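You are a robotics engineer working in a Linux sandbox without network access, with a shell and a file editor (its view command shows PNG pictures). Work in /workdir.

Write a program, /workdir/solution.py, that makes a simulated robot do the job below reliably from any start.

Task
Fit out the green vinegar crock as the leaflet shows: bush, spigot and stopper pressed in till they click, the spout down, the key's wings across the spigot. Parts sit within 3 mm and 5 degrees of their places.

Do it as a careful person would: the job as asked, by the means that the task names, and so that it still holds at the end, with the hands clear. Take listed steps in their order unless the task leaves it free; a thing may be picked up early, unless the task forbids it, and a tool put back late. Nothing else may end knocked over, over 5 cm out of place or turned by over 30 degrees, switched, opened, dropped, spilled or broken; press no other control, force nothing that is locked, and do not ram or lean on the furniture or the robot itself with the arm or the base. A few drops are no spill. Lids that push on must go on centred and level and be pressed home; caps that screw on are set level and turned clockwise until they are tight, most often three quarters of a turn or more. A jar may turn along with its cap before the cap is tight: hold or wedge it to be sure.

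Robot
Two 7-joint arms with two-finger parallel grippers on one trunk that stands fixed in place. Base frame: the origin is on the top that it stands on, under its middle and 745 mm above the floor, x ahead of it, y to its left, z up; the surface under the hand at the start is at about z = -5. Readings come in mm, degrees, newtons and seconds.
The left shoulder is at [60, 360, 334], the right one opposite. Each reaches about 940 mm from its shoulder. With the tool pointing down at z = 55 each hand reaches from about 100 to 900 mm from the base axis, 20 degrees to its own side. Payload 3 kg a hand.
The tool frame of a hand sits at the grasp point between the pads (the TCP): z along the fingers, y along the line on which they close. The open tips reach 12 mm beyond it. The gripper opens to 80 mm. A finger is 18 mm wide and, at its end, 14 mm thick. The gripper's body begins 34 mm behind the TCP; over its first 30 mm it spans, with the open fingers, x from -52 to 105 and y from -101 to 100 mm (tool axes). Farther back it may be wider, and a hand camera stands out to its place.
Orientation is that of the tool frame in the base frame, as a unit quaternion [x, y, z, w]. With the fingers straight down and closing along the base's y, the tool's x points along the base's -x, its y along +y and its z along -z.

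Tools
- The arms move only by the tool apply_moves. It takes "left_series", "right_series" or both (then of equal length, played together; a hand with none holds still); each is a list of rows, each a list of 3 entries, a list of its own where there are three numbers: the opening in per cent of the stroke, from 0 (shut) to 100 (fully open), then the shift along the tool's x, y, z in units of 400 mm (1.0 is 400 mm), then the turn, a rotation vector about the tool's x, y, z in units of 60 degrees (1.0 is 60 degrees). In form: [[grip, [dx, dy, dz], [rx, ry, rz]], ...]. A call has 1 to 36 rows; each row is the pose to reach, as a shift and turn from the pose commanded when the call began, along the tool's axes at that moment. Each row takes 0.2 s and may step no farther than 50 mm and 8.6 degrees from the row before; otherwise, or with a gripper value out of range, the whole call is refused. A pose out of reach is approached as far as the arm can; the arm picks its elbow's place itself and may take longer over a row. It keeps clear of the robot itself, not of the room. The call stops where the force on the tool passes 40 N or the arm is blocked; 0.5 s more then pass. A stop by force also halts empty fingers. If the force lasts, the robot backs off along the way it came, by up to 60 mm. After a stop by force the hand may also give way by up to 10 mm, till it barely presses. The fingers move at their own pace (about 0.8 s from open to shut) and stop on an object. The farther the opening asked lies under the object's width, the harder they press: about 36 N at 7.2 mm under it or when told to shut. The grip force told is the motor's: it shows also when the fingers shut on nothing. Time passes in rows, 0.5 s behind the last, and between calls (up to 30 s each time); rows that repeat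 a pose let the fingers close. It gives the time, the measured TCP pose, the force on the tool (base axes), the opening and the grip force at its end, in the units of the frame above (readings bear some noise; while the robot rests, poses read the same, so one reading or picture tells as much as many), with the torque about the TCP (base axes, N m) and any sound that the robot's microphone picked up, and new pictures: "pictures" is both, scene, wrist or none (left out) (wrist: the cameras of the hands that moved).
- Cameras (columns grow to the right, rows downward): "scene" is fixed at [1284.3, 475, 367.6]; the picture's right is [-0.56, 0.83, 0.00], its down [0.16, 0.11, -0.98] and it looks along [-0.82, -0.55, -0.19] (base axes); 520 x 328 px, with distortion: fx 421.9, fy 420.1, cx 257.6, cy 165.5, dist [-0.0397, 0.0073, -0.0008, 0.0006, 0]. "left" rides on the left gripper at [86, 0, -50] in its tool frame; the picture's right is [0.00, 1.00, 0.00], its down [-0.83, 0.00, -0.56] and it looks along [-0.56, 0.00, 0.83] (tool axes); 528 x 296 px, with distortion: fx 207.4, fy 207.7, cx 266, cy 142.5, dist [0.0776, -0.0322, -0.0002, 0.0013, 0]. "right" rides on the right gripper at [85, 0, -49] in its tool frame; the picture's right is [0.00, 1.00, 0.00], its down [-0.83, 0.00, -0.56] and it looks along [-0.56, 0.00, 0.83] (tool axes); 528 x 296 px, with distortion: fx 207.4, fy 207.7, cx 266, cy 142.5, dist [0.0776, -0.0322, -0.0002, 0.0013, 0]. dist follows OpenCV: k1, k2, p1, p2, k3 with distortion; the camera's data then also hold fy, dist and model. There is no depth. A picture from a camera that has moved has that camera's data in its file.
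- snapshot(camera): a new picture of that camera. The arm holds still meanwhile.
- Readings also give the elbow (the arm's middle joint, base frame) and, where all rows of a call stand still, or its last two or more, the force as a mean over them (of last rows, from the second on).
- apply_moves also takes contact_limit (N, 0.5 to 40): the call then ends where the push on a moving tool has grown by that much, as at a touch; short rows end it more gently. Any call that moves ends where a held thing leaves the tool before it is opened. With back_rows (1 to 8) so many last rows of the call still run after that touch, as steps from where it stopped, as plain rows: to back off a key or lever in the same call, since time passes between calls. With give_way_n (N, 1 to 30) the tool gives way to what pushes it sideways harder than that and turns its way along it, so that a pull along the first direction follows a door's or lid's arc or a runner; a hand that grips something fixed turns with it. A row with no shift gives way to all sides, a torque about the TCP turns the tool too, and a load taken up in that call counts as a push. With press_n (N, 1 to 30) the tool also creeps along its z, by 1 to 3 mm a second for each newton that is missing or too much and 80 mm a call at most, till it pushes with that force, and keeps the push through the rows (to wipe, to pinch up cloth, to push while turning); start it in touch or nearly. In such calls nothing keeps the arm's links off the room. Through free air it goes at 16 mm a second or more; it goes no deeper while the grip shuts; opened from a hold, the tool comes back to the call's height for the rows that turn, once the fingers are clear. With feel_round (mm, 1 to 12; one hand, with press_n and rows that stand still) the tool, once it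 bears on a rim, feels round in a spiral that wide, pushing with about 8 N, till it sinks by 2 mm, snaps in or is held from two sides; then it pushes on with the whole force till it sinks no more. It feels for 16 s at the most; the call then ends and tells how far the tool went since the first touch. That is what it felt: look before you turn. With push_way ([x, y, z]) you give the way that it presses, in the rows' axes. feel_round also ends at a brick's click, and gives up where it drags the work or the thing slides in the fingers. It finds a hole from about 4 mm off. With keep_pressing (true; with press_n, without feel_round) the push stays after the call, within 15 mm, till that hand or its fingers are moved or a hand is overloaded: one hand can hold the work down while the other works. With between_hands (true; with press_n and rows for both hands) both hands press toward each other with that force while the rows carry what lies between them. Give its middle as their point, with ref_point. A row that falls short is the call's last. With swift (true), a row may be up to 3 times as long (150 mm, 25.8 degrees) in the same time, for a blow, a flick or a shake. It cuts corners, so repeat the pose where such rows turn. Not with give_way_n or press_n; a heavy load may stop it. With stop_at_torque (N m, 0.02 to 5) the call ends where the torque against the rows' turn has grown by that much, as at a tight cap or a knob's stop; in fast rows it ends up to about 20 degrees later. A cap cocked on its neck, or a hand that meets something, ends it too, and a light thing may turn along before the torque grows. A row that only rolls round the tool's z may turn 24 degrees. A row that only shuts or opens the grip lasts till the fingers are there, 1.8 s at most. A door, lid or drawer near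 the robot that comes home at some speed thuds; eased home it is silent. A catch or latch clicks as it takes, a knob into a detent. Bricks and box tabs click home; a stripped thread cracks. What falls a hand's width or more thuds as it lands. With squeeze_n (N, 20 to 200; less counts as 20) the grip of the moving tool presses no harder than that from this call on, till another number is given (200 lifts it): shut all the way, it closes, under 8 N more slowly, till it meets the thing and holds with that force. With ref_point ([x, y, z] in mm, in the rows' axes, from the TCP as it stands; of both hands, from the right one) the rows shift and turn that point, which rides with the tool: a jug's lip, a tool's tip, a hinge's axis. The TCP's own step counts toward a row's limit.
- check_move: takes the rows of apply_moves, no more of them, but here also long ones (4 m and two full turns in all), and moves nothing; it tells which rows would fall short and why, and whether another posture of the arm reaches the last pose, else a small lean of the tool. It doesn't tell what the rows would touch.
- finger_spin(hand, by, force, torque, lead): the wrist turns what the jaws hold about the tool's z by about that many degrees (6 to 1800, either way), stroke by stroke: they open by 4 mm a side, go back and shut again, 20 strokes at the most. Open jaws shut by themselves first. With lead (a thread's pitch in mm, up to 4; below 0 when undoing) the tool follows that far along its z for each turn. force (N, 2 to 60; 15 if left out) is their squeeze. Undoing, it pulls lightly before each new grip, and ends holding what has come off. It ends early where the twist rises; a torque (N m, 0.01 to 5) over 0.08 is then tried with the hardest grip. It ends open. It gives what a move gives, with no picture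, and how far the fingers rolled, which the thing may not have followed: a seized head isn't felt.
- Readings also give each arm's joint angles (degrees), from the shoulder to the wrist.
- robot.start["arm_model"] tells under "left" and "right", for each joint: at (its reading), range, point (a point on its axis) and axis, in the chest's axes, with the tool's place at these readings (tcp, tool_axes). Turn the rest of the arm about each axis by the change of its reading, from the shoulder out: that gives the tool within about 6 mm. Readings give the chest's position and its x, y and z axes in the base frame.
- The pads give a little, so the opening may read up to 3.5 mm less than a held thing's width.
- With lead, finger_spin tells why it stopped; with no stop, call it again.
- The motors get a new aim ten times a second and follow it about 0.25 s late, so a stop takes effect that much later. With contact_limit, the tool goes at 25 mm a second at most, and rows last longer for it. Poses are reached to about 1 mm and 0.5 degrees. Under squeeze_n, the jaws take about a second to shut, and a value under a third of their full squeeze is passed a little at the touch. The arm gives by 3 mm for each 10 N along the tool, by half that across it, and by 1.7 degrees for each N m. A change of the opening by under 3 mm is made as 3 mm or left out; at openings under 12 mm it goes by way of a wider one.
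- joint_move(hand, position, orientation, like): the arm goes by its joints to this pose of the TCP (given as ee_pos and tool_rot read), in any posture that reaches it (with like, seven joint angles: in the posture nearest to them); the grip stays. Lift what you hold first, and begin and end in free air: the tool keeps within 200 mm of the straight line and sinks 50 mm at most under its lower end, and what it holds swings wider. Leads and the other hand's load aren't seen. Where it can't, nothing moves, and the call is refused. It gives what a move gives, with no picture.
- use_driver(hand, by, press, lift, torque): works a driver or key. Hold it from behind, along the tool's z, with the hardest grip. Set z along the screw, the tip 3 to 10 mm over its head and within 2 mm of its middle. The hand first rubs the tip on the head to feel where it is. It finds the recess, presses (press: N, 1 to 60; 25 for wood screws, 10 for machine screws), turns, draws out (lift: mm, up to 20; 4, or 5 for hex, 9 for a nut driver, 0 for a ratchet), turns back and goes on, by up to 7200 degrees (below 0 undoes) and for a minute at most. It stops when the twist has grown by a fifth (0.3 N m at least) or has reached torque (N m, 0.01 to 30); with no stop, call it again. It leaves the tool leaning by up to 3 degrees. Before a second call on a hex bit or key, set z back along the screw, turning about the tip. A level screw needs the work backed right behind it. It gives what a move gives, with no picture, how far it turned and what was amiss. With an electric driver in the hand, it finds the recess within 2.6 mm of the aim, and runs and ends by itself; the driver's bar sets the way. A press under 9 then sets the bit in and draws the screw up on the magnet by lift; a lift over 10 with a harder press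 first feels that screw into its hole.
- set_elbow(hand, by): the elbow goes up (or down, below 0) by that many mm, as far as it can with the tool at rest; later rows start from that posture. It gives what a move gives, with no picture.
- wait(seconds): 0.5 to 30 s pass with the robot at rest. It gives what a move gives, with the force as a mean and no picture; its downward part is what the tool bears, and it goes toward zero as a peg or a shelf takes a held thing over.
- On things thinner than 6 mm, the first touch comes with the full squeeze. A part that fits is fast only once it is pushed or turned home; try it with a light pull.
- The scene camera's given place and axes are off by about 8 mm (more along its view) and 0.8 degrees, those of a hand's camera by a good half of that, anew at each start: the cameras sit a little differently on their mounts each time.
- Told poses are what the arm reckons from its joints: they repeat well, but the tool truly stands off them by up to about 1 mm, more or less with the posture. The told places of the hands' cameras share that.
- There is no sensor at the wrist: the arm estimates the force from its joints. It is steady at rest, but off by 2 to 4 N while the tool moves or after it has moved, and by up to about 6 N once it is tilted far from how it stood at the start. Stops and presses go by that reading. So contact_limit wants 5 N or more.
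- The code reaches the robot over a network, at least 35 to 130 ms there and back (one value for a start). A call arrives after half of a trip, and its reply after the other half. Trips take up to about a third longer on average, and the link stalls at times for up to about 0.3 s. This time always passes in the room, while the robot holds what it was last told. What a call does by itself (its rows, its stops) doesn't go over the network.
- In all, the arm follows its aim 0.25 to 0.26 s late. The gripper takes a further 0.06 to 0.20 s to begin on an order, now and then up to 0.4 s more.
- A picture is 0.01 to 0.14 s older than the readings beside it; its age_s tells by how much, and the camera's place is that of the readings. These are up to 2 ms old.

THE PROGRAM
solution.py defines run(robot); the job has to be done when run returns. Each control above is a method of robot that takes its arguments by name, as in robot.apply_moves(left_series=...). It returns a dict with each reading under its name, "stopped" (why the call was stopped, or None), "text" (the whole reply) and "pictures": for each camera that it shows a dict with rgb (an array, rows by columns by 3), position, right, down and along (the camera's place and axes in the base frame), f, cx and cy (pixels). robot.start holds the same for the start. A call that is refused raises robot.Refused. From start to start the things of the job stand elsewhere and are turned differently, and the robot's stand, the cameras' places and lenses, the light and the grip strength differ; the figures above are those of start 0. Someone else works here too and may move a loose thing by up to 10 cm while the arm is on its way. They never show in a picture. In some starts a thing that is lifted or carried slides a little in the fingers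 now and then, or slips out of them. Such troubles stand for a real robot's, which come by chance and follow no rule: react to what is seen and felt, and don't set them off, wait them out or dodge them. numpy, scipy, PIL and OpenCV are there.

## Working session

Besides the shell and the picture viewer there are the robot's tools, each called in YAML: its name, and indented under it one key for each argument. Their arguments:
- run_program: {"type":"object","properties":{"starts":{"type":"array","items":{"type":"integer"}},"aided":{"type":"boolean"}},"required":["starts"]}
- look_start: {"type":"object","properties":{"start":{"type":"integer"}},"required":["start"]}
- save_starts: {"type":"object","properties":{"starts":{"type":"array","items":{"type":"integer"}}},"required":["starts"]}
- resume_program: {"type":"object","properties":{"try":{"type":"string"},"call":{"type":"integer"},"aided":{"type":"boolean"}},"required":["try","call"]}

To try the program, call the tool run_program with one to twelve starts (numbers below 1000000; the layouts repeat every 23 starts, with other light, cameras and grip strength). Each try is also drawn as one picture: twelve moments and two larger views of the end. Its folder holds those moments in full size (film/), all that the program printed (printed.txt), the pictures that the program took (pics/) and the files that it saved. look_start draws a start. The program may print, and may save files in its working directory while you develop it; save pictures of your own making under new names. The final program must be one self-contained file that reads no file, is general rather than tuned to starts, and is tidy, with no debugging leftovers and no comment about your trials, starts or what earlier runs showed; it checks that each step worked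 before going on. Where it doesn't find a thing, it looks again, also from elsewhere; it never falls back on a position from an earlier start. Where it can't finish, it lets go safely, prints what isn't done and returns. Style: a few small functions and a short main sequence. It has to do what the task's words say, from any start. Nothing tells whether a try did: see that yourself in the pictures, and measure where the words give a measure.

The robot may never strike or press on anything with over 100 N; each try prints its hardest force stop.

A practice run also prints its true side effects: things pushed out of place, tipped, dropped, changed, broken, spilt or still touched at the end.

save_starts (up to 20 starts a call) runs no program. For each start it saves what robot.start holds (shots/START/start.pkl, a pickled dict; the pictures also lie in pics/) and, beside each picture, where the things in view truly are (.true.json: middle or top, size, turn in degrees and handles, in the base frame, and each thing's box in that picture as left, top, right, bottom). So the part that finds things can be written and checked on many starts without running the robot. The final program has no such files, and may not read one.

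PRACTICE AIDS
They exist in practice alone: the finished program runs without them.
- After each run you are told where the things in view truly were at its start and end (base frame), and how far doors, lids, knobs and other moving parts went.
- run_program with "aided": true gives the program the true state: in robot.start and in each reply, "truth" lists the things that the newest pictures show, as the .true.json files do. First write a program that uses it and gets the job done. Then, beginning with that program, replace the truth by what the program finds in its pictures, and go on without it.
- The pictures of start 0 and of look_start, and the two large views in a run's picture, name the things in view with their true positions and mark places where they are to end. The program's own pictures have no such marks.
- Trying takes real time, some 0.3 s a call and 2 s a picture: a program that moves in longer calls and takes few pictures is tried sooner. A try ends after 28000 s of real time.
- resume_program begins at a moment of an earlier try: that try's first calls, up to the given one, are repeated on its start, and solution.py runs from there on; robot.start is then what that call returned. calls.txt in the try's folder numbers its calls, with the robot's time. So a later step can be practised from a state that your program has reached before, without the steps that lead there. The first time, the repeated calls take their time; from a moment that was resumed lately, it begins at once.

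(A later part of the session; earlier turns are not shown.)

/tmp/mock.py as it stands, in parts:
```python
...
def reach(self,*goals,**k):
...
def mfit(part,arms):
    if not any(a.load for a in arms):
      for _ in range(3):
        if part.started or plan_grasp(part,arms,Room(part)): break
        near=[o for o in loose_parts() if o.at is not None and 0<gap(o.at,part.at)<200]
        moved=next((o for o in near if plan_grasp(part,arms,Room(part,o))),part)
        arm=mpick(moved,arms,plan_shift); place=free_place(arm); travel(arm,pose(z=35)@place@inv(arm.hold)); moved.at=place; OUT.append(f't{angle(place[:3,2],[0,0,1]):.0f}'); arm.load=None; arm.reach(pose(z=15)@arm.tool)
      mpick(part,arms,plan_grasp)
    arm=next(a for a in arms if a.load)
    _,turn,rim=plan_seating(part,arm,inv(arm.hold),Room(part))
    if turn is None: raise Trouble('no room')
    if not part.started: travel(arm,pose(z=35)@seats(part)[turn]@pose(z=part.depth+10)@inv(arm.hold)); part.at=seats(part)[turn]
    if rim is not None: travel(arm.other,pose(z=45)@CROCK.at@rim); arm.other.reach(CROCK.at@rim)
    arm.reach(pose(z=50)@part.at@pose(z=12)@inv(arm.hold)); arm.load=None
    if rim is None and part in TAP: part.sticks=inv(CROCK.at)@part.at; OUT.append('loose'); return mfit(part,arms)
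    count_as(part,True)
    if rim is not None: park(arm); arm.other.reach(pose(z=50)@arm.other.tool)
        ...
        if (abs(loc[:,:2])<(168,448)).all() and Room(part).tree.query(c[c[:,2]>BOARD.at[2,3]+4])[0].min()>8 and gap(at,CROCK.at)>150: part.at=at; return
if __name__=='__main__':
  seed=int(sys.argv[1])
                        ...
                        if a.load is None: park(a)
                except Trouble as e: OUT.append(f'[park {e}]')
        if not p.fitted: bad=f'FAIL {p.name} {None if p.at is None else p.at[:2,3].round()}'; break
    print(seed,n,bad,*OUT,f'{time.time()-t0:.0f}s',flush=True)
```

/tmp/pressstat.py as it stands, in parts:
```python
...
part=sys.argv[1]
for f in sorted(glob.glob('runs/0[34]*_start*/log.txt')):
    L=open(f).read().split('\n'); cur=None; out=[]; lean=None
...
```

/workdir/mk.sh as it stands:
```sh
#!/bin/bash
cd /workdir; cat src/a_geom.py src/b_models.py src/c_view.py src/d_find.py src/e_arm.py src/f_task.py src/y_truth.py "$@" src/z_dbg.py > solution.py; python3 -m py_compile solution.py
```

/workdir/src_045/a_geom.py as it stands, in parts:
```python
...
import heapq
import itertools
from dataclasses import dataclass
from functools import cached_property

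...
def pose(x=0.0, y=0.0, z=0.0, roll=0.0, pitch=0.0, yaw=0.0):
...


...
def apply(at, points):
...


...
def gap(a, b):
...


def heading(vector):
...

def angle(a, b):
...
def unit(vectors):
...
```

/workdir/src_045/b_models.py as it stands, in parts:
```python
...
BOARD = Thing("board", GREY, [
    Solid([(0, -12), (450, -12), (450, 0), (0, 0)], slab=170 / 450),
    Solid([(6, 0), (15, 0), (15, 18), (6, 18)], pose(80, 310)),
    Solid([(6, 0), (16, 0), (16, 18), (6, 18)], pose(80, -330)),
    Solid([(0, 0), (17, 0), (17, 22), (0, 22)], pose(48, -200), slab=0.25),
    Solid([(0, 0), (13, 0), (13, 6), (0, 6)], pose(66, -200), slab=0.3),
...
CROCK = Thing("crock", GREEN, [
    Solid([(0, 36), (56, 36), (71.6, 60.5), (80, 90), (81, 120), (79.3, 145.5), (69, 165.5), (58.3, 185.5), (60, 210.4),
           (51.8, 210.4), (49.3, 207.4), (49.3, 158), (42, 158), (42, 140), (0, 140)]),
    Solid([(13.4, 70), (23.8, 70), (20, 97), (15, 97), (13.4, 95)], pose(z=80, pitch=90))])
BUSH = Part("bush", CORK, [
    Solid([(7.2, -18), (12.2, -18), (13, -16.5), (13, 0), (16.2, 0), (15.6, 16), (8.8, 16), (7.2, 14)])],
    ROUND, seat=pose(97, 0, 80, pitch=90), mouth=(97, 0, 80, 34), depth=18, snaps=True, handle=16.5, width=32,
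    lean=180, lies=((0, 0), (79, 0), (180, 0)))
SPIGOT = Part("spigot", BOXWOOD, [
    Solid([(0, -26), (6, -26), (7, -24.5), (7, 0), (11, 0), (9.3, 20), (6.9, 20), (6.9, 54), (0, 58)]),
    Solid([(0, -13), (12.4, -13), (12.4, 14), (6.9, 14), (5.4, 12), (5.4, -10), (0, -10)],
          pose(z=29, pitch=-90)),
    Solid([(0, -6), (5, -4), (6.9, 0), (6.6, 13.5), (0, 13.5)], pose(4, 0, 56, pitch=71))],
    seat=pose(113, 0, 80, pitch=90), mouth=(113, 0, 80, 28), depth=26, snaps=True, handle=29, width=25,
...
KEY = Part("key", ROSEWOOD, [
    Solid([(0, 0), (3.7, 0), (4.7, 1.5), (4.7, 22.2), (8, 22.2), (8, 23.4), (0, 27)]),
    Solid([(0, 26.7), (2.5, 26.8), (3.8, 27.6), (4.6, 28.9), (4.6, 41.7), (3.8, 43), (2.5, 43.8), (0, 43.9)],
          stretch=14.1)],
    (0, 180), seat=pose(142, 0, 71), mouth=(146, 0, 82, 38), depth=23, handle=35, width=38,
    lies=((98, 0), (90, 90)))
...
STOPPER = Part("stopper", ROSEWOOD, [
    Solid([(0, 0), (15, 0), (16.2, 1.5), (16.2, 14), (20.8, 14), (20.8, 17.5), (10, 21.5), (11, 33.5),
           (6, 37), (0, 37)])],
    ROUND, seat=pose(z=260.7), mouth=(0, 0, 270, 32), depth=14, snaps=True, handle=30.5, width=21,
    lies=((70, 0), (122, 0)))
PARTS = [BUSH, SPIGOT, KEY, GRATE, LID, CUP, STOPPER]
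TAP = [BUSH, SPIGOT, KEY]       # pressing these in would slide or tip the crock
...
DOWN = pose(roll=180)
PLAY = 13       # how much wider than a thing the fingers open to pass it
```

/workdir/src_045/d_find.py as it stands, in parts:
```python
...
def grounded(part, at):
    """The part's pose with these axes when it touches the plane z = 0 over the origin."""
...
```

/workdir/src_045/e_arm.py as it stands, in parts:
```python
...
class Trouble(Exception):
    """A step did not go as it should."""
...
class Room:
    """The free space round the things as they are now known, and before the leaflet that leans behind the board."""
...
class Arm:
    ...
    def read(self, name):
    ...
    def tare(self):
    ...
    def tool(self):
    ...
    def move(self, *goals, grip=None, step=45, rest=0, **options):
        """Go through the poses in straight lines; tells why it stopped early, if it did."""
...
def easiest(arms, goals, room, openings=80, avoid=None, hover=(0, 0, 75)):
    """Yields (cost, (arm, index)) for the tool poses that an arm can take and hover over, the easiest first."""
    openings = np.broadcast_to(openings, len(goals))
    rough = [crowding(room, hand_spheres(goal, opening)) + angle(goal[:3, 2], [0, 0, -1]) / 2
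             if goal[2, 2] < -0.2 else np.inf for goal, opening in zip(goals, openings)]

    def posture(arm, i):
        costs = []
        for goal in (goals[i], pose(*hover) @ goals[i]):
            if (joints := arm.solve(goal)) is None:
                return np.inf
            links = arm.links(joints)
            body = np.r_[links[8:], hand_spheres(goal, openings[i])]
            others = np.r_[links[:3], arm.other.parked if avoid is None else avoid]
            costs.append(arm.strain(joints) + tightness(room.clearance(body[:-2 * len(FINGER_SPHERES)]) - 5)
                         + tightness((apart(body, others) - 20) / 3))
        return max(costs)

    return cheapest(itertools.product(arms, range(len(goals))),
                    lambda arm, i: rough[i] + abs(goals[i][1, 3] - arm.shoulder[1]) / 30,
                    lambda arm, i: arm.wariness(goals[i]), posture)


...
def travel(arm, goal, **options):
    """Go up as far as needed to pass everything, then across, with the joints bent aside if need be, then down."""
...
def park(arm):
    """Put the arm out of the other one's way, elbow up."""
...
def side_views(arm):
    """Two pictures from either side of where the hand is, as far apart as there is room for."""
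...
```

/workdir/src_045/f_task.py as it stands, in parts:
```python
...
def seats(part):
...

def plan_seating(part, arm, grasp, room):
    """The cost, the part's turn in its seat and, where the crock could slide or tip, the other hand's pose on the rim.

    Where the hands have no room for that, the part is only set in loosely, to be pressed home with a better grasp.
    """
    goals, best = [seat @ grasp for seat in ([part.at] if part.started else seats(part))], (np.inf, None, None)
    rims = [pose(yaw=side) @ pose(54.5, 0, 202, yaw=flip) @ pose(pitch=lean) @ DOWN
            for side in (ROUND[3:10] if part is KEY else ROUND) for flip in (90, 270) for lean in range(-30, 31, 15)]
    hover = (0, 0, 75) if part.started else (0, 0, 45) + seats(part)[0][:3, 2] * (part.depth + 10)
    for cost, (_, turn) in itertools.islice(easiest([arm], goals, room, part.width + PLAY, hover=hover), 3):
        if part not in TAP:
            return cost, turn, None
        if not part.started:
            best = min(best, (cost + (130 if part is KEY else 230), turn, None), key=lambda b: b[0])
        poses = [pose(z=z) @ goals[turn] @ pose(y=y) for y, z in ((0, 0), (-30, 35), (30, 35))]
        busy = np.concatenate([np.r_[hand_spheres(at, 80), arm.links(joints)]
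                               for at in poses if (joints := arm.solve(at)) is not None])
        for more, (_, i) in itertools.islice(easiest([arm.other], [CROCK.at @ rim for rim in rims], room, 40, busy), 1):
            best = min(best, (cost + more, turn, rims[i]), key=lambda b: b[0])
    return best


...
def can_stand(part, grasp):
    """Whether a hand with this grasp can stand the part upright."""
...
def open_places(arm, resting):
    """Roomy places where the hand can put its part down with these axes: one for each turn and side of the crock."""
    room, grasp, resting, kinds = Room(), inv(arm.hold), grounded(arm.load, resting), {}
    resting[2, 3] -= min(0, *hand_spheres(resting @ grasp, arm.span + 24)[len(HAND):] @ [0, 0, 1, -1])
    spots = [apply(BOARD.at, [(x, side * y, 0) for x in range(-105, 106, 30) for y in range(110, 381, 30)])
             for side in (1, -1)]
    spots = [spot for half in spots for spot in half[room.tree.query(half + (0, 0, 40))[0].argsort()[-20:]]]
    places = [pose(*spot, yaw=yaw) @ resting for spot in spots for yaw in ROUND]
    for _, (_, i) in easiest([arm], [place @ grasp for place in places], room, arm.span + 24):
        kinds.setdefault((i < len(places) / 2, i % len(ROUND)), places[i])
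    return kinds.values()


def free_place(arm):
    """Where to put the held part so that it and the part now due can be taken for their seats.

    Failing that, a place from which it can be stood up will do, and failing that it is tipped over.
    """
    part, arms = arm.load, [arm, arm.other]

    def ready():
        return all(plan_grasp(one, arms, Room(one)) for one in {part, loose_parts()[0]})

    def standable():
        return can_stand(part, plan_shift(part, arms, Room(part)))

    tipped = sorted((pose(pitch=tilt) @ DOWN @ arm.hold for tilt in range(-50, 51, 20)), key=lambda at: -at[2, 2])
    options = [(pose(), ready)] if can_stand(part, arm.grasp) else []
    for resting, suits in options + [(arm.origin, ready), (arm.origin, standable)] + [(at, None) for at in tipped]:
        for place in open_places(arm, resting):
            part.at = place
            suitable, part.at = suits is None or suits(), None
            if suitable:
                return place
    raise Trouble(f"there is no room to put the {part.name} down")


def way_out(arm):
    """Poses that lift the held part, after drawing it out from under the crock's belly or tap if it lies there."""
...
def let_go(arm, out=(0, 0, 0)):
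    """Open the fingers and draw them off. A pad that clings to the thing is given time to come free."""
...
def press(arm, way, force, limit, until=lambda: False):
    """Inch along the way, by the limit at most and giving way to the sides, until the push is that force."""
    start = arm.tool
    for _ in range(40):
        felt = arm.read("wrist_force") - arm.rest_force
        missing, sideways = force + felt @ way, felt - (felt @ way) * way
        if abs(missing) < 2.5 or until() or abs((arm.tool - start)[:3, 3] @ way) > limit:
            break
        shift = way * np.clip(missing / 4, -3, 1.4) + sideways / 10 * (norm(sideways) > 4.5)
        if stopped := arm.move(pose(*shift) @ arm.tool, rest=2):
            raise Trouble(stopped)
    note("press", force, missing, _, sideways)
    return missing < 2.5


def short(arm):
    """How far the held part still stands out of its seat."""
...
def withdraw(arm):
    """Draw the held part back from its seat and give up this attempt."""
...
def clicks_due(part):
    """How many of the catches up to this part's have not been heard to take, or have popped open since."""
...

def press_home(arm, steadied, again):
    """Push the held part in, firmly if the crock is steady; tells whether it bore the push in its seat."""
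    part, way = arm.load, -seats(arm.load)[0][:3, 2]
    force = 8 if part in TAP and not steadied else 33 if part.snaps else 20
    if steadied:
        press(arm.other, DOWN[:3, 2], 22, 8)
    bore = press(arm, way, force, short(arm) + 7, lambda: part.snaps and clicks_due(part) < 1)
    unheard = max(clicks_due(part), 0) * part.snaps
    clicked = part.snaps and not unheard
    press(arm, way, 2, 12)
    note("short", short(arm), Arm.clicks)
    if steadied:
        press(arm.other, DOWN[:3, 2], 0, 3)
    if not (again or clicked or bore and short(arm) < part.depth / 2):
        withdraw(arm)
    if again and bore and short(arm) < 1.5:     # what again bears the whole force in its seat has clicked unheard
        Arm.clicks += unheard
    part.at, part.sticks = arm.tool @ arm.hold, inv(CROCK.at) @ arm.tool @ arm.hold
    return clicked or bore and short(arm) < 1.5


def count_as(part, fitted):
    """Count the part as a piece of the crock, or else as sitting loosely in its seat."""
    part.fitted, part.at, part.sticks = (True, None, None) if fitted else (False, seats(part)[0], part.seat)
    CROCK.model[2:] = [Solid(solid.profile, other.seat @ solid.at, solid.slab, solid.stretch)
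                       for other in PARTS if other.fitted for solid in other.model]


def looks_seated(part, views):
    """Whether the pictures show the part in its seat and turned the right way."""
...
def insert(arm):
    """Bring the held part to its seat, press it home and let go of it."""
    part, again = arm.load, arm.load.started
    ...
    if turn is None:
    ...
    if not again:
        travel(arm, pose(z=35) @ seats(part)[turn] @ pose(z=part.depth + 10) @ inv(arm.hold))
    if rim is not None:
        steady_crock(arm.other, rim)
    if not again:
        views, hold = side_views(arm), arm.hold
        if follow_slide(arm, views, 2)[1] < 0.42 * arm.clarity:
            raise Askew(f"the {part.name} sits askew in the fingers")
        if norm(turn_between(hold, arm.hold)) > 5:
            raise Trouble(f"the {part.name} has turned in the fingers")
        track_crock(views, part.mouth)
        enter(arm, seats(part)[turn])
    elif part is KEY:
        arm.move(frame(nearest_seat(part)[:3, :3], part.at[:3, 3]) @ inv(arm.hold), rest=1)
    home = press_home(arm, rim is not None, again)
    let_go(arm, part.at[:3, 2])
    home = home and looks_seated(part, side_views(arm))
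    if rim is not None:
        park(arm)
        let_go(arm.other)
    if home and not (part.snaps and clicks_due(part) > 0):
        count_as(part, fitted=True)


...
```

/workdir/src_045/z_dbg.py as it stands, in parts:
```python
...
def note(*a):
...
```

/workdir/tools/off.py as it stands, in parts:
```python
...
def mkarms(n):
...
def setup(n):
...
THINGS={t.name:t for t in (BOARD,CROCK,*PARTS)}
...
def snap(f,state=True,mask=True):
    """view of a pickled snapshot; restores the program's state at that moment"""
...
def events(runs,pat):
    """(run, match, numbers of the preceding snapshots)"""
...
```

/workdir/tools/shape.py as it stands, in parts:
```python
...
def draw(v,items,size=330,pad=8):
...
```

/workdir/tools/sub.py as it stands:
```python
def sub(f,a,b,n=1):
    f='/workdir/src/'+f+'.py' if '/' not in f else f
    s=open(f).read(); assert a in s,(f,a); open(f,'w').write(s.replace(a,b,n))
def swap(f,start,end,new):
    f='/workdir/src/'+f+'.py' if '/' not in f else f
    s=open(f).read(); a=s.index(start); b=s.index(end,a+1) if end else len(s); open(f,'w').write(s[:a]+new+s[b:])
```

```bash
cd /workdir && python3 - <<'EOF'
import sys; sys.path.insert(0,'tools')
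from sub import *
# lookout
sub('e_arm','''    openings = np.broadcast_to(openings, len(goals))
''','''    openings, hovers = np.broadcast_to(openings, len(goals)), np.broadcast_to(hover, (len(goals), 3))
''')
sub('e_arm','pose(*hover) @ goals[i]','pose(*hovers[i]) @ goals[i]')
sub('f_task','''def plan_seating(part, arm, grasp, room):''','''def lookout(part, goal):
    """Where the hand halts on its way to this pose at the seat: so far back that its camera sees past the fingers."""
    hover = pose(*(0, 0, 35) + seats(part)[0][:3, 2] * (part.depth + 10)) @ goal
    x, _, z = apply(inv(hover) @ CROCK.at, part.mouth[:3])
    return hover @ pose(z=min(0, z + (x - 50) / 1.3))


def plan_seating(part, arm, grasp, room):''')
sub('f_task','''    hover = (0, 0, 75) if part.started else (0, 0, 45) + seats(part)[0][:3, 2] * (part.depth + 10)
''','''    hover = (0, 0, 75) if part.started else [(lookout(part, goal) - goal)[:3, 3] + (0, 0, 10) for goal in goals]
''')
sub('f_task','travel(arm, pose(z=35) @ seats(part)[turn] @ pose(z=part.depth + 10) @ inv(arm.hold))','travel(arm, lookout(part, seats(part)[turn] @ inv(arm.hold)))')
swap('f_task','def press_home','def count_as','''def thumb_bush(arm, way):
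    """Push on the bush's face with the fingertips, as cork slides in a pinch; tells whether it bore the push."""
    arm.load, face = None, arm.tool
    arm.move(grip=BUSH.width + PLAY, rest=4)
    arm.move(pose(*-20 * way) @ face, step=3, contact_limit=11)
    arm.move(grip=8, rest=4)
    arm.tare()
    arm.move(face, step=2, contact_limit=7)
    bore = press(arm, way, 33, 8, lambda: clicks_due(BUSH) < 1)
    press(arm, way, 2, 12)
    return bore


def press_home(arm, steadied, again):
    """Push the held part in, firmly if the crock is steady; tells whether it clicked or bore the push in its seat."""
    part, way = arm.load, -seats(arm.load)[0][:3, 2]
    force = 9 if part is BUSH or part in TAP and not steadied else 33 if part.snaps else 20
    bore = press(arm, way, force, short(arm) + 7, lambda: part.snaps and clicks_due(part) < 1)
    press(arm, way, 2, 12)
    proud = 0 if part.snaps and clicks_due(part) < 1 else max(short(arm), 0)
    note("short", short(arm), Arm.clicks)
    if not again and not (bore and proud < (19 if part is KEY else 6)):
        withdraw(arm)
    part.at = pose(*way * (short(arm) - proud)) @ arm.tool @ arm.hold
    part.sticks = inv(CROCK.at) @ part.at
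    if part is BUSH and clicks_due(part) > 0:
        bore = steadied and thumb_bush(arm, way)
    home = bore and proud < (3 if again or part.snaps else 1.5)
    if home and again and part.snaps:       # what again bears the whole force in its seat has clicked unheard
        Arm.clicks += clicks_due(part)
    return home


''')
sub('f_task','''    return missing < 2.5
''','''    return missing < 2.5 or until()
''')
sub('f_task','''    home = press_home(arm, rim is not None, again)
    let_go(arm, part.at[:3, 2])
    home = home and looks_seated(part, side_views(arm))
    if rim is not None:
        park(arm)
        let_go(arm.other)
''','''    if rim is not None:
        press(arm.other, DOWN[:3, 2], 22, 8)
    home = press_home(arm, rim is not None, again)
    let_go(arm, part.at[:3, 2])
    home = home and looks_seated(part, side_views(arm))
    if rim is not None:
        press(arm.other, DOWN[:3, 2], 0, 3)
        park(arm)
        let_go(arm.other)
''')
EOF
grep -n "def press(" -A14 src/f_task.py
```

```text
333:def press(arm, way, force, limit, until=lambda: False):
334-    """Inch along the way, by the limit at most and giving way to the sides, until the push is that force."""
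335-    start = arm.tool
336-    for _ in range(40):
337-        felt = arm.read("wrist_force") - arm.rest_force
338-        missing, sideways = force + felt @ way, felt - (felt @ way) * way
339-        if abs(missing) < 2.5 or until() or abs((arm.tool - start)[:3, 3] @ way) > limit:
340-            break
341-        shift = way * np.clip(missing / 4, -3, 1.4) + sideways / 10 * (norm(sideways) > 4.5)
342-        if stopped := arm.move(pose(*shift) @ arm.tool, rest=2):
343-            raise Trouble(stopped)
344-    note("press", force, missing, _, sideways)
345-    return missing < 2.5 or until()
346-
347-
```

```bash
cd /workdir && python3 - <<'EOF'
import sys; sys.path.insert(0,'tools')
from sub import *
sub('f_task','arm.move(grip=8, rest=4)','arm.move(grip=12, rest=4)')
sub('f_task','''    arm.tare()
    arm.move(pose(*way * 3) @ goal, step=2.5, contact_limit=7)
''','''    arm.tare()
    Arm.clicks += min(0, clicks_due(part) - part.snaps)     # its own catch cannot hold yet
    arm.move(pose(*way * 3) @ goal, step=2.5, contact_limit=7)
''')
swap('f_task','''    tipped = sorted(''','''    raise Trouble(f"there is no room to put''','''    options = [(pose(), ready)] if can_stand(part, arm.grasp) else []
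    for resting, suits in options + [(arm.origin, ready), (arm.origin, standable)]:
        for place in open_places(arm, resting):
            part.at = place
            suitable, part.at = suits(), None
            if suitable:
                return place
    for tipped in sorted((pose(pitch=tilt) @ DOWN @ arm.hold for tilt in range(-50, 51, 20)), key=lambda at: -at[2, 2]):
        if places := open_places(arm, tipped):
            return random.choice(places)
''')
sub('f_task','return kinds.values()','return list(kinds.values())')
sub('f_task','and failing that it is tipped over.','and failing that it is tipped over anywhere.')
sub('a_geom','import itertools\n','import itertools\nimport random\n')
sub('/tmp/mock.py','travel(arm,pose(z=35)@seats(part)[turn]@pose(z=part.depth+10)@inv(arm.hold))','travel(arm,lookout(part,seats(part)[turn]@inv(arm.hold)))')
EOF
cat > /tmp/mock2.py <<'EOF'
# fallen parts: python3 mock2.py part seed layouts...
src=open('/tmp/mock.py').read().split("if __name__")[0].replace("moved.at=place;","moved.at=settle(moved,place);")
exec(src)
def lying(part,xy,yaw=None):
    t,u=part.lies[rng.integers(len(part.lies))] if part.lies else (0,0)
    return pose(*xy,BOARD.at[2,3],yaw=rng.uniform(0,360) if yaw is None else yaw)@grounded(part,pose(pitch=t)@pose(yaw=u))
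def settle(part,place):
    t=angle(place[:3,2],[0,0,1])
    if t<1 or any(abs(t-a)<1 for a,_ in part.lies): return place
    if part in (BUSH,STOPPER) and t<33: return pose(*place[:2,3],BOARD.at[2,3])@grounded(part,pose())
    for _ in range(50):
        at=lying(part,place[:2,3],heading(place[:3,2])+rng.normal(0,20))
        if abs(at[2,2])<.9: return at
    return at
part=THINGS[sys.argv[1]]; seed=int(sys.argv[2])
for n in map(int,sys.argv[3:]):
    CROCK.model=list(_BASE); setup(n); [setattr(p,'sticks',None) for p in PARTS]; arms=mkarms(n); OUT=[]; t0=time.time(); rng=np.random.default_rng(seed*100+n)
    for a in arms: a.reach(a.home)
    if part.at is None: continue
    for p in PARTS[:PARTS.index(part)]: count_as(p,True)
    o=part.at[:2,3]; d=unit(seats(part)[0][:2,3]-o)
    for _ in range(200):
        at=lying(part,o+d*rng.uniform(0,120)+rng.normal(0,35,2)); c=apply(at,part.cloud); loc=apply(inv(BOARD.at),c)
        if (abs(loc[:,:2])<(168,448)).all() and Room(part).tree.query(c[c[:,2]>BOARD.at[2,3]+4])[0].min()>3 and gap(at,CROCK.at)>95 and not(part is SPIGOT and at[2,2]>.9): break
    part.at=at; OUT.append(f"@{apply(inv(BOARD.at),at[:3,3])[:2].round()} t{angle(at[:3,2],[0,0,1]):.0f} h{heading(at[:3,2]):.0f}")
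    for k in range(3):
        try: mfit(part,arms); break
        except Trouble as e:
            OUT.append(f'[{e}]')
            try:
                for a in arms:
                    if a.load is None: park(a)
            except Trouble as e: OUT.append(f'[park {e}]')
    print(seed,n,'' if part.fitted else 'FAIL',*OUT,f'{time.time()-t0:.0f}s',flush=True)
EOF
./mk.sh
(OMP_NUM_THREADS=1 setsid nohup sh -c 'for p in key spigot cup stopper bush; do python3 /tmp/mock2.py $p 1 0 1 3 4 7 10 13 16 19 22; done' > /tmp/m2A.txt 2>&1 &)
```

```text
(no output)
```

run_program:
  starts: [42,48,30,49,50,51,52,53]
  aided: true

```text
start 42: the program ran to its end; ended at 758 s after 462 calls; force stops 0; side effects: none; picture: runs/046_start42/film.png
truly, at the start (base frame, mm): spigot key middle [671.0, 126.0, 28.0], turned -138.0 degrees; round wooden grate middle [106.0, -225.0, 32.0], turned -48.0 degrees; stoneware lid middle [681.0, 248.0, 26.0], turned 40.0 degrees; filling cup middle [199.0, -264.0, 38.0], turned 178.0 degrees; cork bush middle [338.0, -185.0, 28.0], turned 41.0 degrees; boxwood spigot middle [653.0, 79.0, 35.0], turned 41.0 degrees; knobbed stopper middle [482.0, 149.0, 24.0], turned -101.0 degrees; leaflet middle [384.0, 425.0, 126.0], turned 34.0 degrees; stoneware crock middle [411.0, 35.0, 111.0], turned 41.0 degrees; crock parts board middle [451.0, -10.0, 16.0], turned 41.0 degrees
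truly, at the end (base frame, mm): spigot key middle [496.0, -66.0, 100.0], turned -141.0 degrees; stoneware lid middle [405.0, 45.0, 227.0], turned -70.0 degrees; filling cup middle [405.0, 45.0, 249.0], turned 128.0 degrees; cork bush middle [466.0, -31.0, 86.0], turned 40.0 degrees; boxwood spigot middle [490.0, -60.0, 82.0], turned 40.0 degrees; knobbed stopper middle [405.0, 45.0, 285.0], turned -121.0 degrees; leaflet middle [384.0, 425.0, 126.0], turned 34.0 degrees
truly, parts that move: brown carton left bottom flap turns from 90 (shut) to 0 (open) degrees: 0 at the start, 0 to 0 on the way, 0 at the end; brown carton front bottom flap turns from 90 (shut) to 0 (open) degrees: 0 at the start, 0 to 0 on the way, 0 at the end; brown carton back bottom flap turns from 90 (shut) to 0 (open) degrees: 0 at the start, 0 to 0 on the way, 0 at the end; brown carton right bottom flap turns from 90 (shut) to 0 (open) degrees: -0 at the start, -0 to -0 on the way, -0 at the end

start 48: the program ran to its end; ended at 925 s after 525 calls; force stops 0; side effects: none; picture: runs/046_start48/film.png
truly, at the start (base frame, mm): spigot key middle [703.0, 221.0, 29.0], turned 36.0 degrees; round wooden grate middle [298.0, -404.0, 33.0], turned 151.0 degrees; stoneware lid middle [580.0, 282.0, 27.0], turned -126.0 degrees; filling cup middle [568.0, -386.0, 39.0], turned 22.0 degrees; cork bush middle [527.0, -267.0, 29.0], turned 78.0 degrees; boxwood spigot middle [620.0, 132.0, 35.0], turned 78.0 degrees; knobbed stopper middle [410.0, 133.0, 25.0], turned -89.0 degrees; stoneware crock middle [453.0, -48.0, 112.0], turned 78.0 degrees; crock parts board middle [512.0, -60.0, 17.0], turned 78.0 degrees; leaflet middle [280.0, 242.0, 127.0], turned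 80.0 degrees
truly, at the end (base frame, mm): spigot key middle [583.0, -73.0, 100.0], turned -101.0 degrees; stoneware lid middle [443.0, -45.0, 228.0], turned -167.0 degrees; filling cup middle [443.0, -44.0, 250.0], turned 126.0 degrees; cork bush middle [539.0, -64.0, 87.0], turned 79.0 degrees; boxwood spigot middle [575.0, -72.0, 83.0], turned 79.0 degrees; knobbed stopper middle [443.0, -44.0, 286.0], turned -70.0 degrees
cup: the cup slipped out of the fingers

start 30: the program ran to its end; ended at 1180 s after 626 calls; force stops 0; side effects: none; picture: runs/046_start30/film.png
truly, at the start (base frame, mm): spigot key middle [790.0, 246.0, 33.0], turned 175.0 degrees; round wooden grate middle [291.0, -349.0, 37.0], turned 26.0 degrees; stoneware lid middle [653.0, 318.0, 31.0], turned 150.0 degrees; filling cup middle [225.0, -100.0, 43.0], turned -56.0 degrees; cork bush middle [394.0, -166.0, 33.0], turned 56.0 degrees; boxwood spigot middle [633.0, 167.0, 40.0], turned 56.0 degrees; knobbed stopper middle [496.0, 269.0, 30.0], turned 13.0 degrees; leaflet middle [342.0, 426.0, 132.0], turned 53.0 degrees; stoneware crock middle [410.0, 65.0, 116.0], turned 56.0 degrees; crock parts board middle [460.0, 31.0, 22.0], turned 56.0 degrees
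truly, at the end (base frame, mm): spigot key middle [522.0, -5.0, 105.0], turned 59.0 degrees; stoneware lid middle [401.0, 71.0, 232.0], turned 118.0 degrees; filling cup middle [401.0, 72.0, 254.0], turned 32.0 degrees; cork bush middle [483.0, 19.0, 91.0], turned 58.0 degrees; boxwood spigot middle [515.0, -1.0, 88.0], turned 58.0 degrees; knobbed stopper middle [401.0, 72.0, 291.0], turned -23.0 degrees; leaflet middle [342.0, 426.0, 132.0], turned 53.0 degrees
truly, parts that move: brown carton left bottom flap turns from 90 (shut) to 0 (open) degrees: 0 at the start, 0 to 0 on the way, 0 at the end; brown carton front bottom flap turns from 90 (shut) to 0 (open) degrees: 0 at the start, 0 to 0 on the way, 0 at the end; brown carton back bottom flap turns from 90 (shut) to 0 (open) degrees: 0 at the start, 0 to 0 on the way, 0 at the end; brown carton right bottom flap turns from 90 (shut) to 0 (open) degrees: -0 at the start, -0 to -0 on the way, -0 at the end
bush: no hand can take the bush as it lies

start 49: the program ran to its end; ended at 793 s after 483 calls; force stops 0; side effects: none; picture: runs/046_start49/film.png
truly, at the start (base frame, mm): spigot key middle [631.0, 295.0, 31.0], turned 114.0 degrees; round wooden grate middle [325.0, -362.0, 35.0], turned 0.0 degrees; stoneware lid middle [493.0, 315.0, 29.0], turned -11.0 degrees; filling cup middle [417.0, -389.0, 41.0], turned -79.0 degrees; cork bush middle [561.0, -264.0, 31.0], turned 83.0 degrees; boxwood spigot middle [622.0, 141.0, 38.0], turned 83.0 degrees; knobbed stopper middle [420.0, 180.0, 27.0], turned -144.0 degrees; stoneware crock middle [470.0, -51.0, 114.0], turned 83.0 degrees; crock parts board middle [530.0, -59.0, 19.0], turned 83.0 degrees
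truly, at the end (base frame, mm): spigot key middle [600.0, -68.0, 103.0], turned 82.0 degrees; stoneware lid middle [459.0, -49.0, 230.0], turned 10.0 degrees; filling cup middle [459.0, -49.0, 252.0], turned -87.0 degrees; cork bush middle [555.0, -62.0, 89.0], turned 82.0 degrees; boxwood spigot middle [592.0, -68.0, 86.0], turned 82.0 degrees; knobbed stopper middle [459.0, -49.0, 288.0], turned -92.0 degrees
truly, parts that move: brown carton left bottom flap turns from 90 (shut) to 0 (open) degrees: 0 at the start, 0 to 0 on the way, 0 at the end; brown carton front bottom flap turns from 90 (shut) to 0 (open) degrees: 0 at the start, 0 to 0 on the way, 0 at the end; brown carton back bottom flap turns from 90 (shut) to 0 (open) degrees: 0 at the start, 0 to 0 on the way, 0 at the end; brown carton right bottom flap turns from 90 (shut) to 0 (open) degrees: -0 at the start, -0 to -0 on the way, -0 at the end

start 50: the program ran to its end; ended at 729 s after 449 calls; force stops 0; side effects: none; picture: runs/046_start50/film.png
truly, at the start (base frame, mm): spigot key middle [558.0, 337.0, 31.0], turned -153.0 degrees; round wooden grate middle [136.0, -98.0, 35.0], turned 59.0 degrees; stoneware lid middle [684.0, 281.0, 29.0], turned -135.0 degrees; filling cup middle [210.0, -184.0, 41.0], turned -34.0 degrees; cork bush middle [333.0, -154.0, 31.0], turned 42.0 degrees; boxwood spigot middle [644.0, 113.0, 37.0], turned 42.0 degrees; knobbed stopper middle [452.0, 223.0, 27.0], turned -116.0 degrees; leaflet middle [391.0, 465.0, 129.0], turned 38.0 degrees; stoneware crock middle [403.0, 67.0, 114.0], turned 42.0 degrees; crock parts board middle [443.0, 22.0, 19.0], turned 42.0 degrees
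truly, at the end (base frame, mm): spigot key middle [491.0, -31.0, 102.0], turned -138.0 degrees; stoneware lid middle [397.0, 77.0, 230.0], turned -33.0 degrees; filling cup middle [397.0, 77.0, 252.0], turned -83.0 degrees; cork bush middle [461.0, 3.0, 89.0], turned 41.0 degrees; boxwood spigot middle [486.0, -25.0, 85.0], turned 41.0 degrees; knobbed stopper middle [397.0, 77.0, 288.0], turned -105.0 degrees; leaflet middle [391.0, 465.0, 129.0], turned 38.0 degrees

start 51: the program ran to its end; ended at 816 s after 470 calls; force stops 0; side effects: none; picture: runs/046_start51/film.png
truly, at the start (base frame, mm): spigot key middle [697.0, 156.0, 31.0], turned -12.0 degrees; round wooden grate middle [85.0, -100.0, 35.0], turned -154.0 degrees; stoneware lid middle [821.0, 194.0, 29.0], turned 132.0 degrees; filling cup middle [298.0, -307.0, 41.0], turned -143.0 degrees; cork bush middle [334.0, -159.0, 31.0], turned 39.0 degrees; boxwood spigot middle [658.0, 93.0, 38.0], turned 39.0 degrees; knobbed stopper middle [549.0, 156.0, 28.0], turned 49.0 degrees; stoneware crock middle [415.0, 59.0, 114.0], turned 39.0 degrees; leaflet middle [476.0, 470.0, 130.0], turned 49.0 degrees; crock parts board middle [453.0, 12.0, 20.0], turned 39.0 degrees
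truly, at the end (base frame, mm): spigot key middle [497.0, -44.0, 103.0], turned -142.0 degrees; stoneware lid middle [409.0, 68.0, 230.0], turned -40.0 degrees; filling cup middle [409.0, 68.0, 252.0], turned -165.0 degrees; cork bush middle [468.0, -9.0, 89.0], turned 38.0 degrees; boxwood spigot middle [491.0, -38.0, 86.0], turned 38.0 degrees; knobbed stopper middle [409.0, 68.0, 289.0], turned 57.0 degrees; leaflet middle [476.0, 470.0, 130.0], turned 49.0 degrees

start 52: the program ran to its end; ended at 810 s after 477 calls; force stops 0; side effects: none; picture: runs/046_start52/film.png
truly, at the start (base frame, mm): spigot key middle [607.0, 220.0, 31.0], turned -122.0 degrees; round wooden grate middle [304.0, -288.0, 35.0], turned 173.0 degrees; stoneware lid middle [674.0, 372.0, 29.0], turned -166.0 degrees; filling cup middle [113.0, -44.0, 41.0], turned -90.0 degrees; cork bush middle [332.0, -139.0, 31.0], turned 44.0 degrees; boxwood spigot middle [632.0, 139.0, 38.0], turned 44.0 degrees; knobbed stopper middle [516.0, 260.0, 28.0], turned -153.0 degrees; leaflet middle [396.0, 476.0, 130.0], turned 47.0 degrees; stoneware crock middle [393.0, 84.0, 114.0], turned 44.0 degrees; crock parts board middle [435.0, 41.0, 20.0], turned 44.0 degrees
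truly, at the end (base frame, mm): spigot key middle [488.0, -7.0, 104.0], turned -134.0 degrees; stoneware lid middle [387.0, 94.0, 230.0], turned 149.0 degrees; filling cup middle [387.0, 94.0, 252.0], turned -134.0 degrees; cork bush middle [456.0, 25.0, 89.0], turned 45.0 degrees; boxwood spigot middle [482.0, -2.0, 86.0], turned 45.0 degrees; knobbed stopper middle [387.0, 94.0, 289.0], turned 162.0 degrees; leaflet middle [396.0, 476.0, 130.0], turned 47.0 degrees
truly, parts that move: brown carton left bottom flap turns from 90 (shut) to 0 (open) degrees: 0 at the start, 0 to 0 on the way, 0 at the end; brown carton front bottom flap turns from 90 (shut) to 0 (open) degrees: 0 at the start, 0 to 0 on the way, 0 at the end; brown carton back bottom flap turns from 90 (shut) to 0 (open) degrees: 0 at the start, 0 to 0 on the way, 0 at the end

start 53: the program ran to its end; ended at 770 s after 458 calls; force stops 0; side effects: none; picture: runs/046_start53/film.png
truly, at the start (base frame, mm): spigot key middle [790.0, 246.0, 29.0], turned 175.0 degrees; round wooden grate middle [291.0, -349.0, 33.0], turned 26.0 degrees; stoneware lid middle [653.0, 318.0, 27.0], turned 150.0 degrees; filling cup middle [225.0, -100.0, 39.0], turned -56.0 degrees; cork bush middle [394.0, -166.0, 29.0], turned 56.0 degrees; boxwood spigot middle [633.0, 167.0, 35.0], turned 56.0 degrees; knobbed stopper middle [496.0, 269.0, 25.0], turned 13.0 degrees; leaflet middle [342.0, 426.0, 127.0], turned 53.0 degrees; stoneware crock middle [410.0, 65.0, 112.0], turned 56.0 degrees
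truly, at the end (base frame, mm): spigot key middle [520.0, -7.0, 101.0], turned 57.0 degrees; stoneware lid middle [400.0, 71.0, 228.0], turned -3.0 degrees; filling cup middle [400.0, 71.0, 250.0], turned -179.0 degrees; cork bush middle [482.0, 18.0, 87.0], turned 57.0 degrees; boxwood spigot middle [514.0, -3.0, 83.0], turned 57.0 degrees; knobbed stopper middle [400.0, 71.0, 286.0], turned 10.0 degrees; leaflet middle [342.0, 426.0, 127.0], turned 53.0 degrees
truly, parts that move: brown carton left bottom flap turns from 90 (shut) to 0 (open) degrees: 0 at the start, 0 to 0 on the way, 0 at the end; brown carton front bottom flap turns from 90 (shut) to 0 (open) degrees: 0 at the start, 0 to 0 on the way, 0 at the end; brown carton back bottom flap turns from 90 (shut) to 0 (open) degrees: 0 at the start, 0 to 0 on the way, 0 at the end
```

```bash
cd /workdir; sed -i "s/glob.glob('runs\/0\[34\]\*_start\*\/log.txt')/glob.glob('runs\/'+sys.argv[3]+'*_start*\/log.txt')/" /tmp/pressstat.py; cat > ps <<'EOF'
#!/bin/bash
# ./ps RUNPREFIX parts...
r=$1; shift
for p in "$@"; do echo "-- $p"; python3 /tmp/pressstat.py $p 700 $r | sed -E 's/ w(9|1[01])\.[0-9]\/[0-9.]+/ R/g; s/ w[0-9.]+\/[0-9]+\.[0-9]//g; s/\.0 / /g; s/yaw /y/g; s/tilt /t/g; s/ +/ /g'; done
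EOF
chmod +x ps; ./ps 046 bush spigot key; cat /tmp/m2A.txt
```

```text
-- bush
046_30 |r60 R [ 0.5 -1.8 2.4] y0.2 t84 s15.96 s5.09 |r40 T |r81.12 |r70 R [ 0.9 -0.3 0.5] y0.2 t90 s1.9 s1.96 snap@18 =>y-1.1 t90
046_42 |r60 R [ 1.2 -1.6 -1.1] y-1 t91 s0.43 s0.43 snap@17 =>y0.3 t90
046_48 |r0 |r60 R [0.3 0.1 0.5] y0.4 t91 s1.66 s1.65 snap@10 =>y0.5 t90
046_49 |r60 R [-0. 0.2 -0.5] y0 t91 s0.68 s0.61 snap@18 =>y1.1 t90
046_50 |r60 R [ 0.5 -0.4 -0.3] y-0.1 t90 s1.21 s1.2 snap@17 =>y0.7 t90
046_51 |r60 R [-0.1 -0.3 -0.4] y-0 t90 s0.74 s0.74 snap@17 =>y1.1 t90
046_52 |r60 R [ 0.7 -0.4 -0.6] y-1 t91 s0.26 s0.18 snap@21 =>y0.7 t90
046_53 |r60 R [ 0.7 -0.3 -0.3] y-0.3 t90 s1.12 s1.03 snap@18 =>y-0.2 t90
-- spigot
046_30 |l75 [-0.3 -0.2 -0.4] y0.1 t90 s-0.03 s-0.33 =>y1 t92 |r45 R snap@21 s-1.85 =>y-0 t90
046_42 |r65 R [ 0.1 -0.1 -0. ] y-0.4 t90 s0.69 snap@19 s-0.78 =>y-0.2 t90
046_48 |l80 [-0.7 0.2 0.9] y0 t90 s9.55 s0.28 =>y0.1 t92 |r45 R snap@19 s-1.41 =>y0.1 t90
046_49 |l75 [-1.1 0.2 0.1] y-0.6 t90 s1.19 s1.27 =>y-0.6 t92 |r50 R snap@18 s-0.15 =>y-0.6 t90
046_50 |r65 R [0.4 0.5 0.4] y-0.7 t90 s0.98 snap@23 s-0.96 =>y0.3 t90
046_51 |r65 R [-2.7 3.6 -0.2] y0.8 t90 s-0.68 snap@20 s-5.42 =>y0.3 t90
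046_52 |r65 R [ 1.1 -2.3 1.4] y0.6 t90 s23.84 snap@18 s0.72 =>y-1.2 t90
046_53 |r75 R [ 0.9 -0.4 -0.3] y0.3 t90 s0.24 snap@20 s-1.1 =>y-0.8 t90
-- key
046_30 |l15 [ 0.3 -0.6 -0.8] y0.2 t0 s18.35 s15.45 |r30 R s1.19 =>y-1.1 t1
046_42 |r30 R [ 0.6 -0.8 -1.2] y0.3 t1 s18.13 s0.43 =>y0.7 t1
046_48 |l10 [-1. -0.1 -0.3] y0.1 t0 s1.6 s-0.21 =>y-0.4 t0
046_49 |l15 [ 1.7 -0.7 -0.4] y0.2 t2 s17.24 s16.85 |r35 R s0.27 =>y-0 t1
046_50 |l35 [-0.4 0. -0.3] y0.3 t0 s12.35 s2.25 |r30 R s1.91 =>y-0.6 t1
046_51 |l15 [ 0.9 -0.8 -1.3] y-0.3 t0 s16.31 s15.11 |r35 R s1.1 =>y-0.3 t1
046_52 |l15 [ 2. -2. 0.7] y0 t2 s21.17 s18.38 |r35 R s1.11 =>y-0.8 t2
046_53 |l15 [-0.2 -0.1 -0.8] y-0.1 t0 s10.68 s9.68 |r30 R s0.11 =>y-0.1 t1
bash: line 508: setsid: command not found
```

```bash
cd /workdir && cat > /tmp/bg.py <<'EOF'
import subprocess,sys,os
subprocess.Popen(['sh','-c',sys.argv[1]],start_new_session=True,stdout=open(sys.argv[2],'w'),stderr=subprocess.STDOUT,stdin=subprocess.DEVNULL,env={**os.environ,'OMP_NUM_THREADS':'1','OPENBLAS_NUM_THREADS':'1'})
EOF
python3 /tmp/bg.py 'for p in key spigot cup stopper bush; do python3 /tmp/mock2.py $p 1 0 1 3 4 7 10 13 16 19 22; done' /tmp/m2A.txt
cat > /tmp/b1.py <<'EOF'
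exec(open('/workdir/tools/off.py').read())
ims=[]
for run in ('046_start30','045_start48','046_start50'):
    r,m,ns=next(events([run],r'# CHECK before bush'))
    for n in (ns[-5],ns[-3],ns[-2],ns[-1]):
        v=snap(f'{run}:{n}',mask=False); ims.append(draw(v,[(BUSH.model,v.tool@v.hold)],300,14))
cv2.imwrite('v/a.png',np.vstack([np.hstack(ims[i:i+4]) for i in range(0,12,4)]))
EOF
python3 /tmp/b1.py
```

```text
(no output)
```

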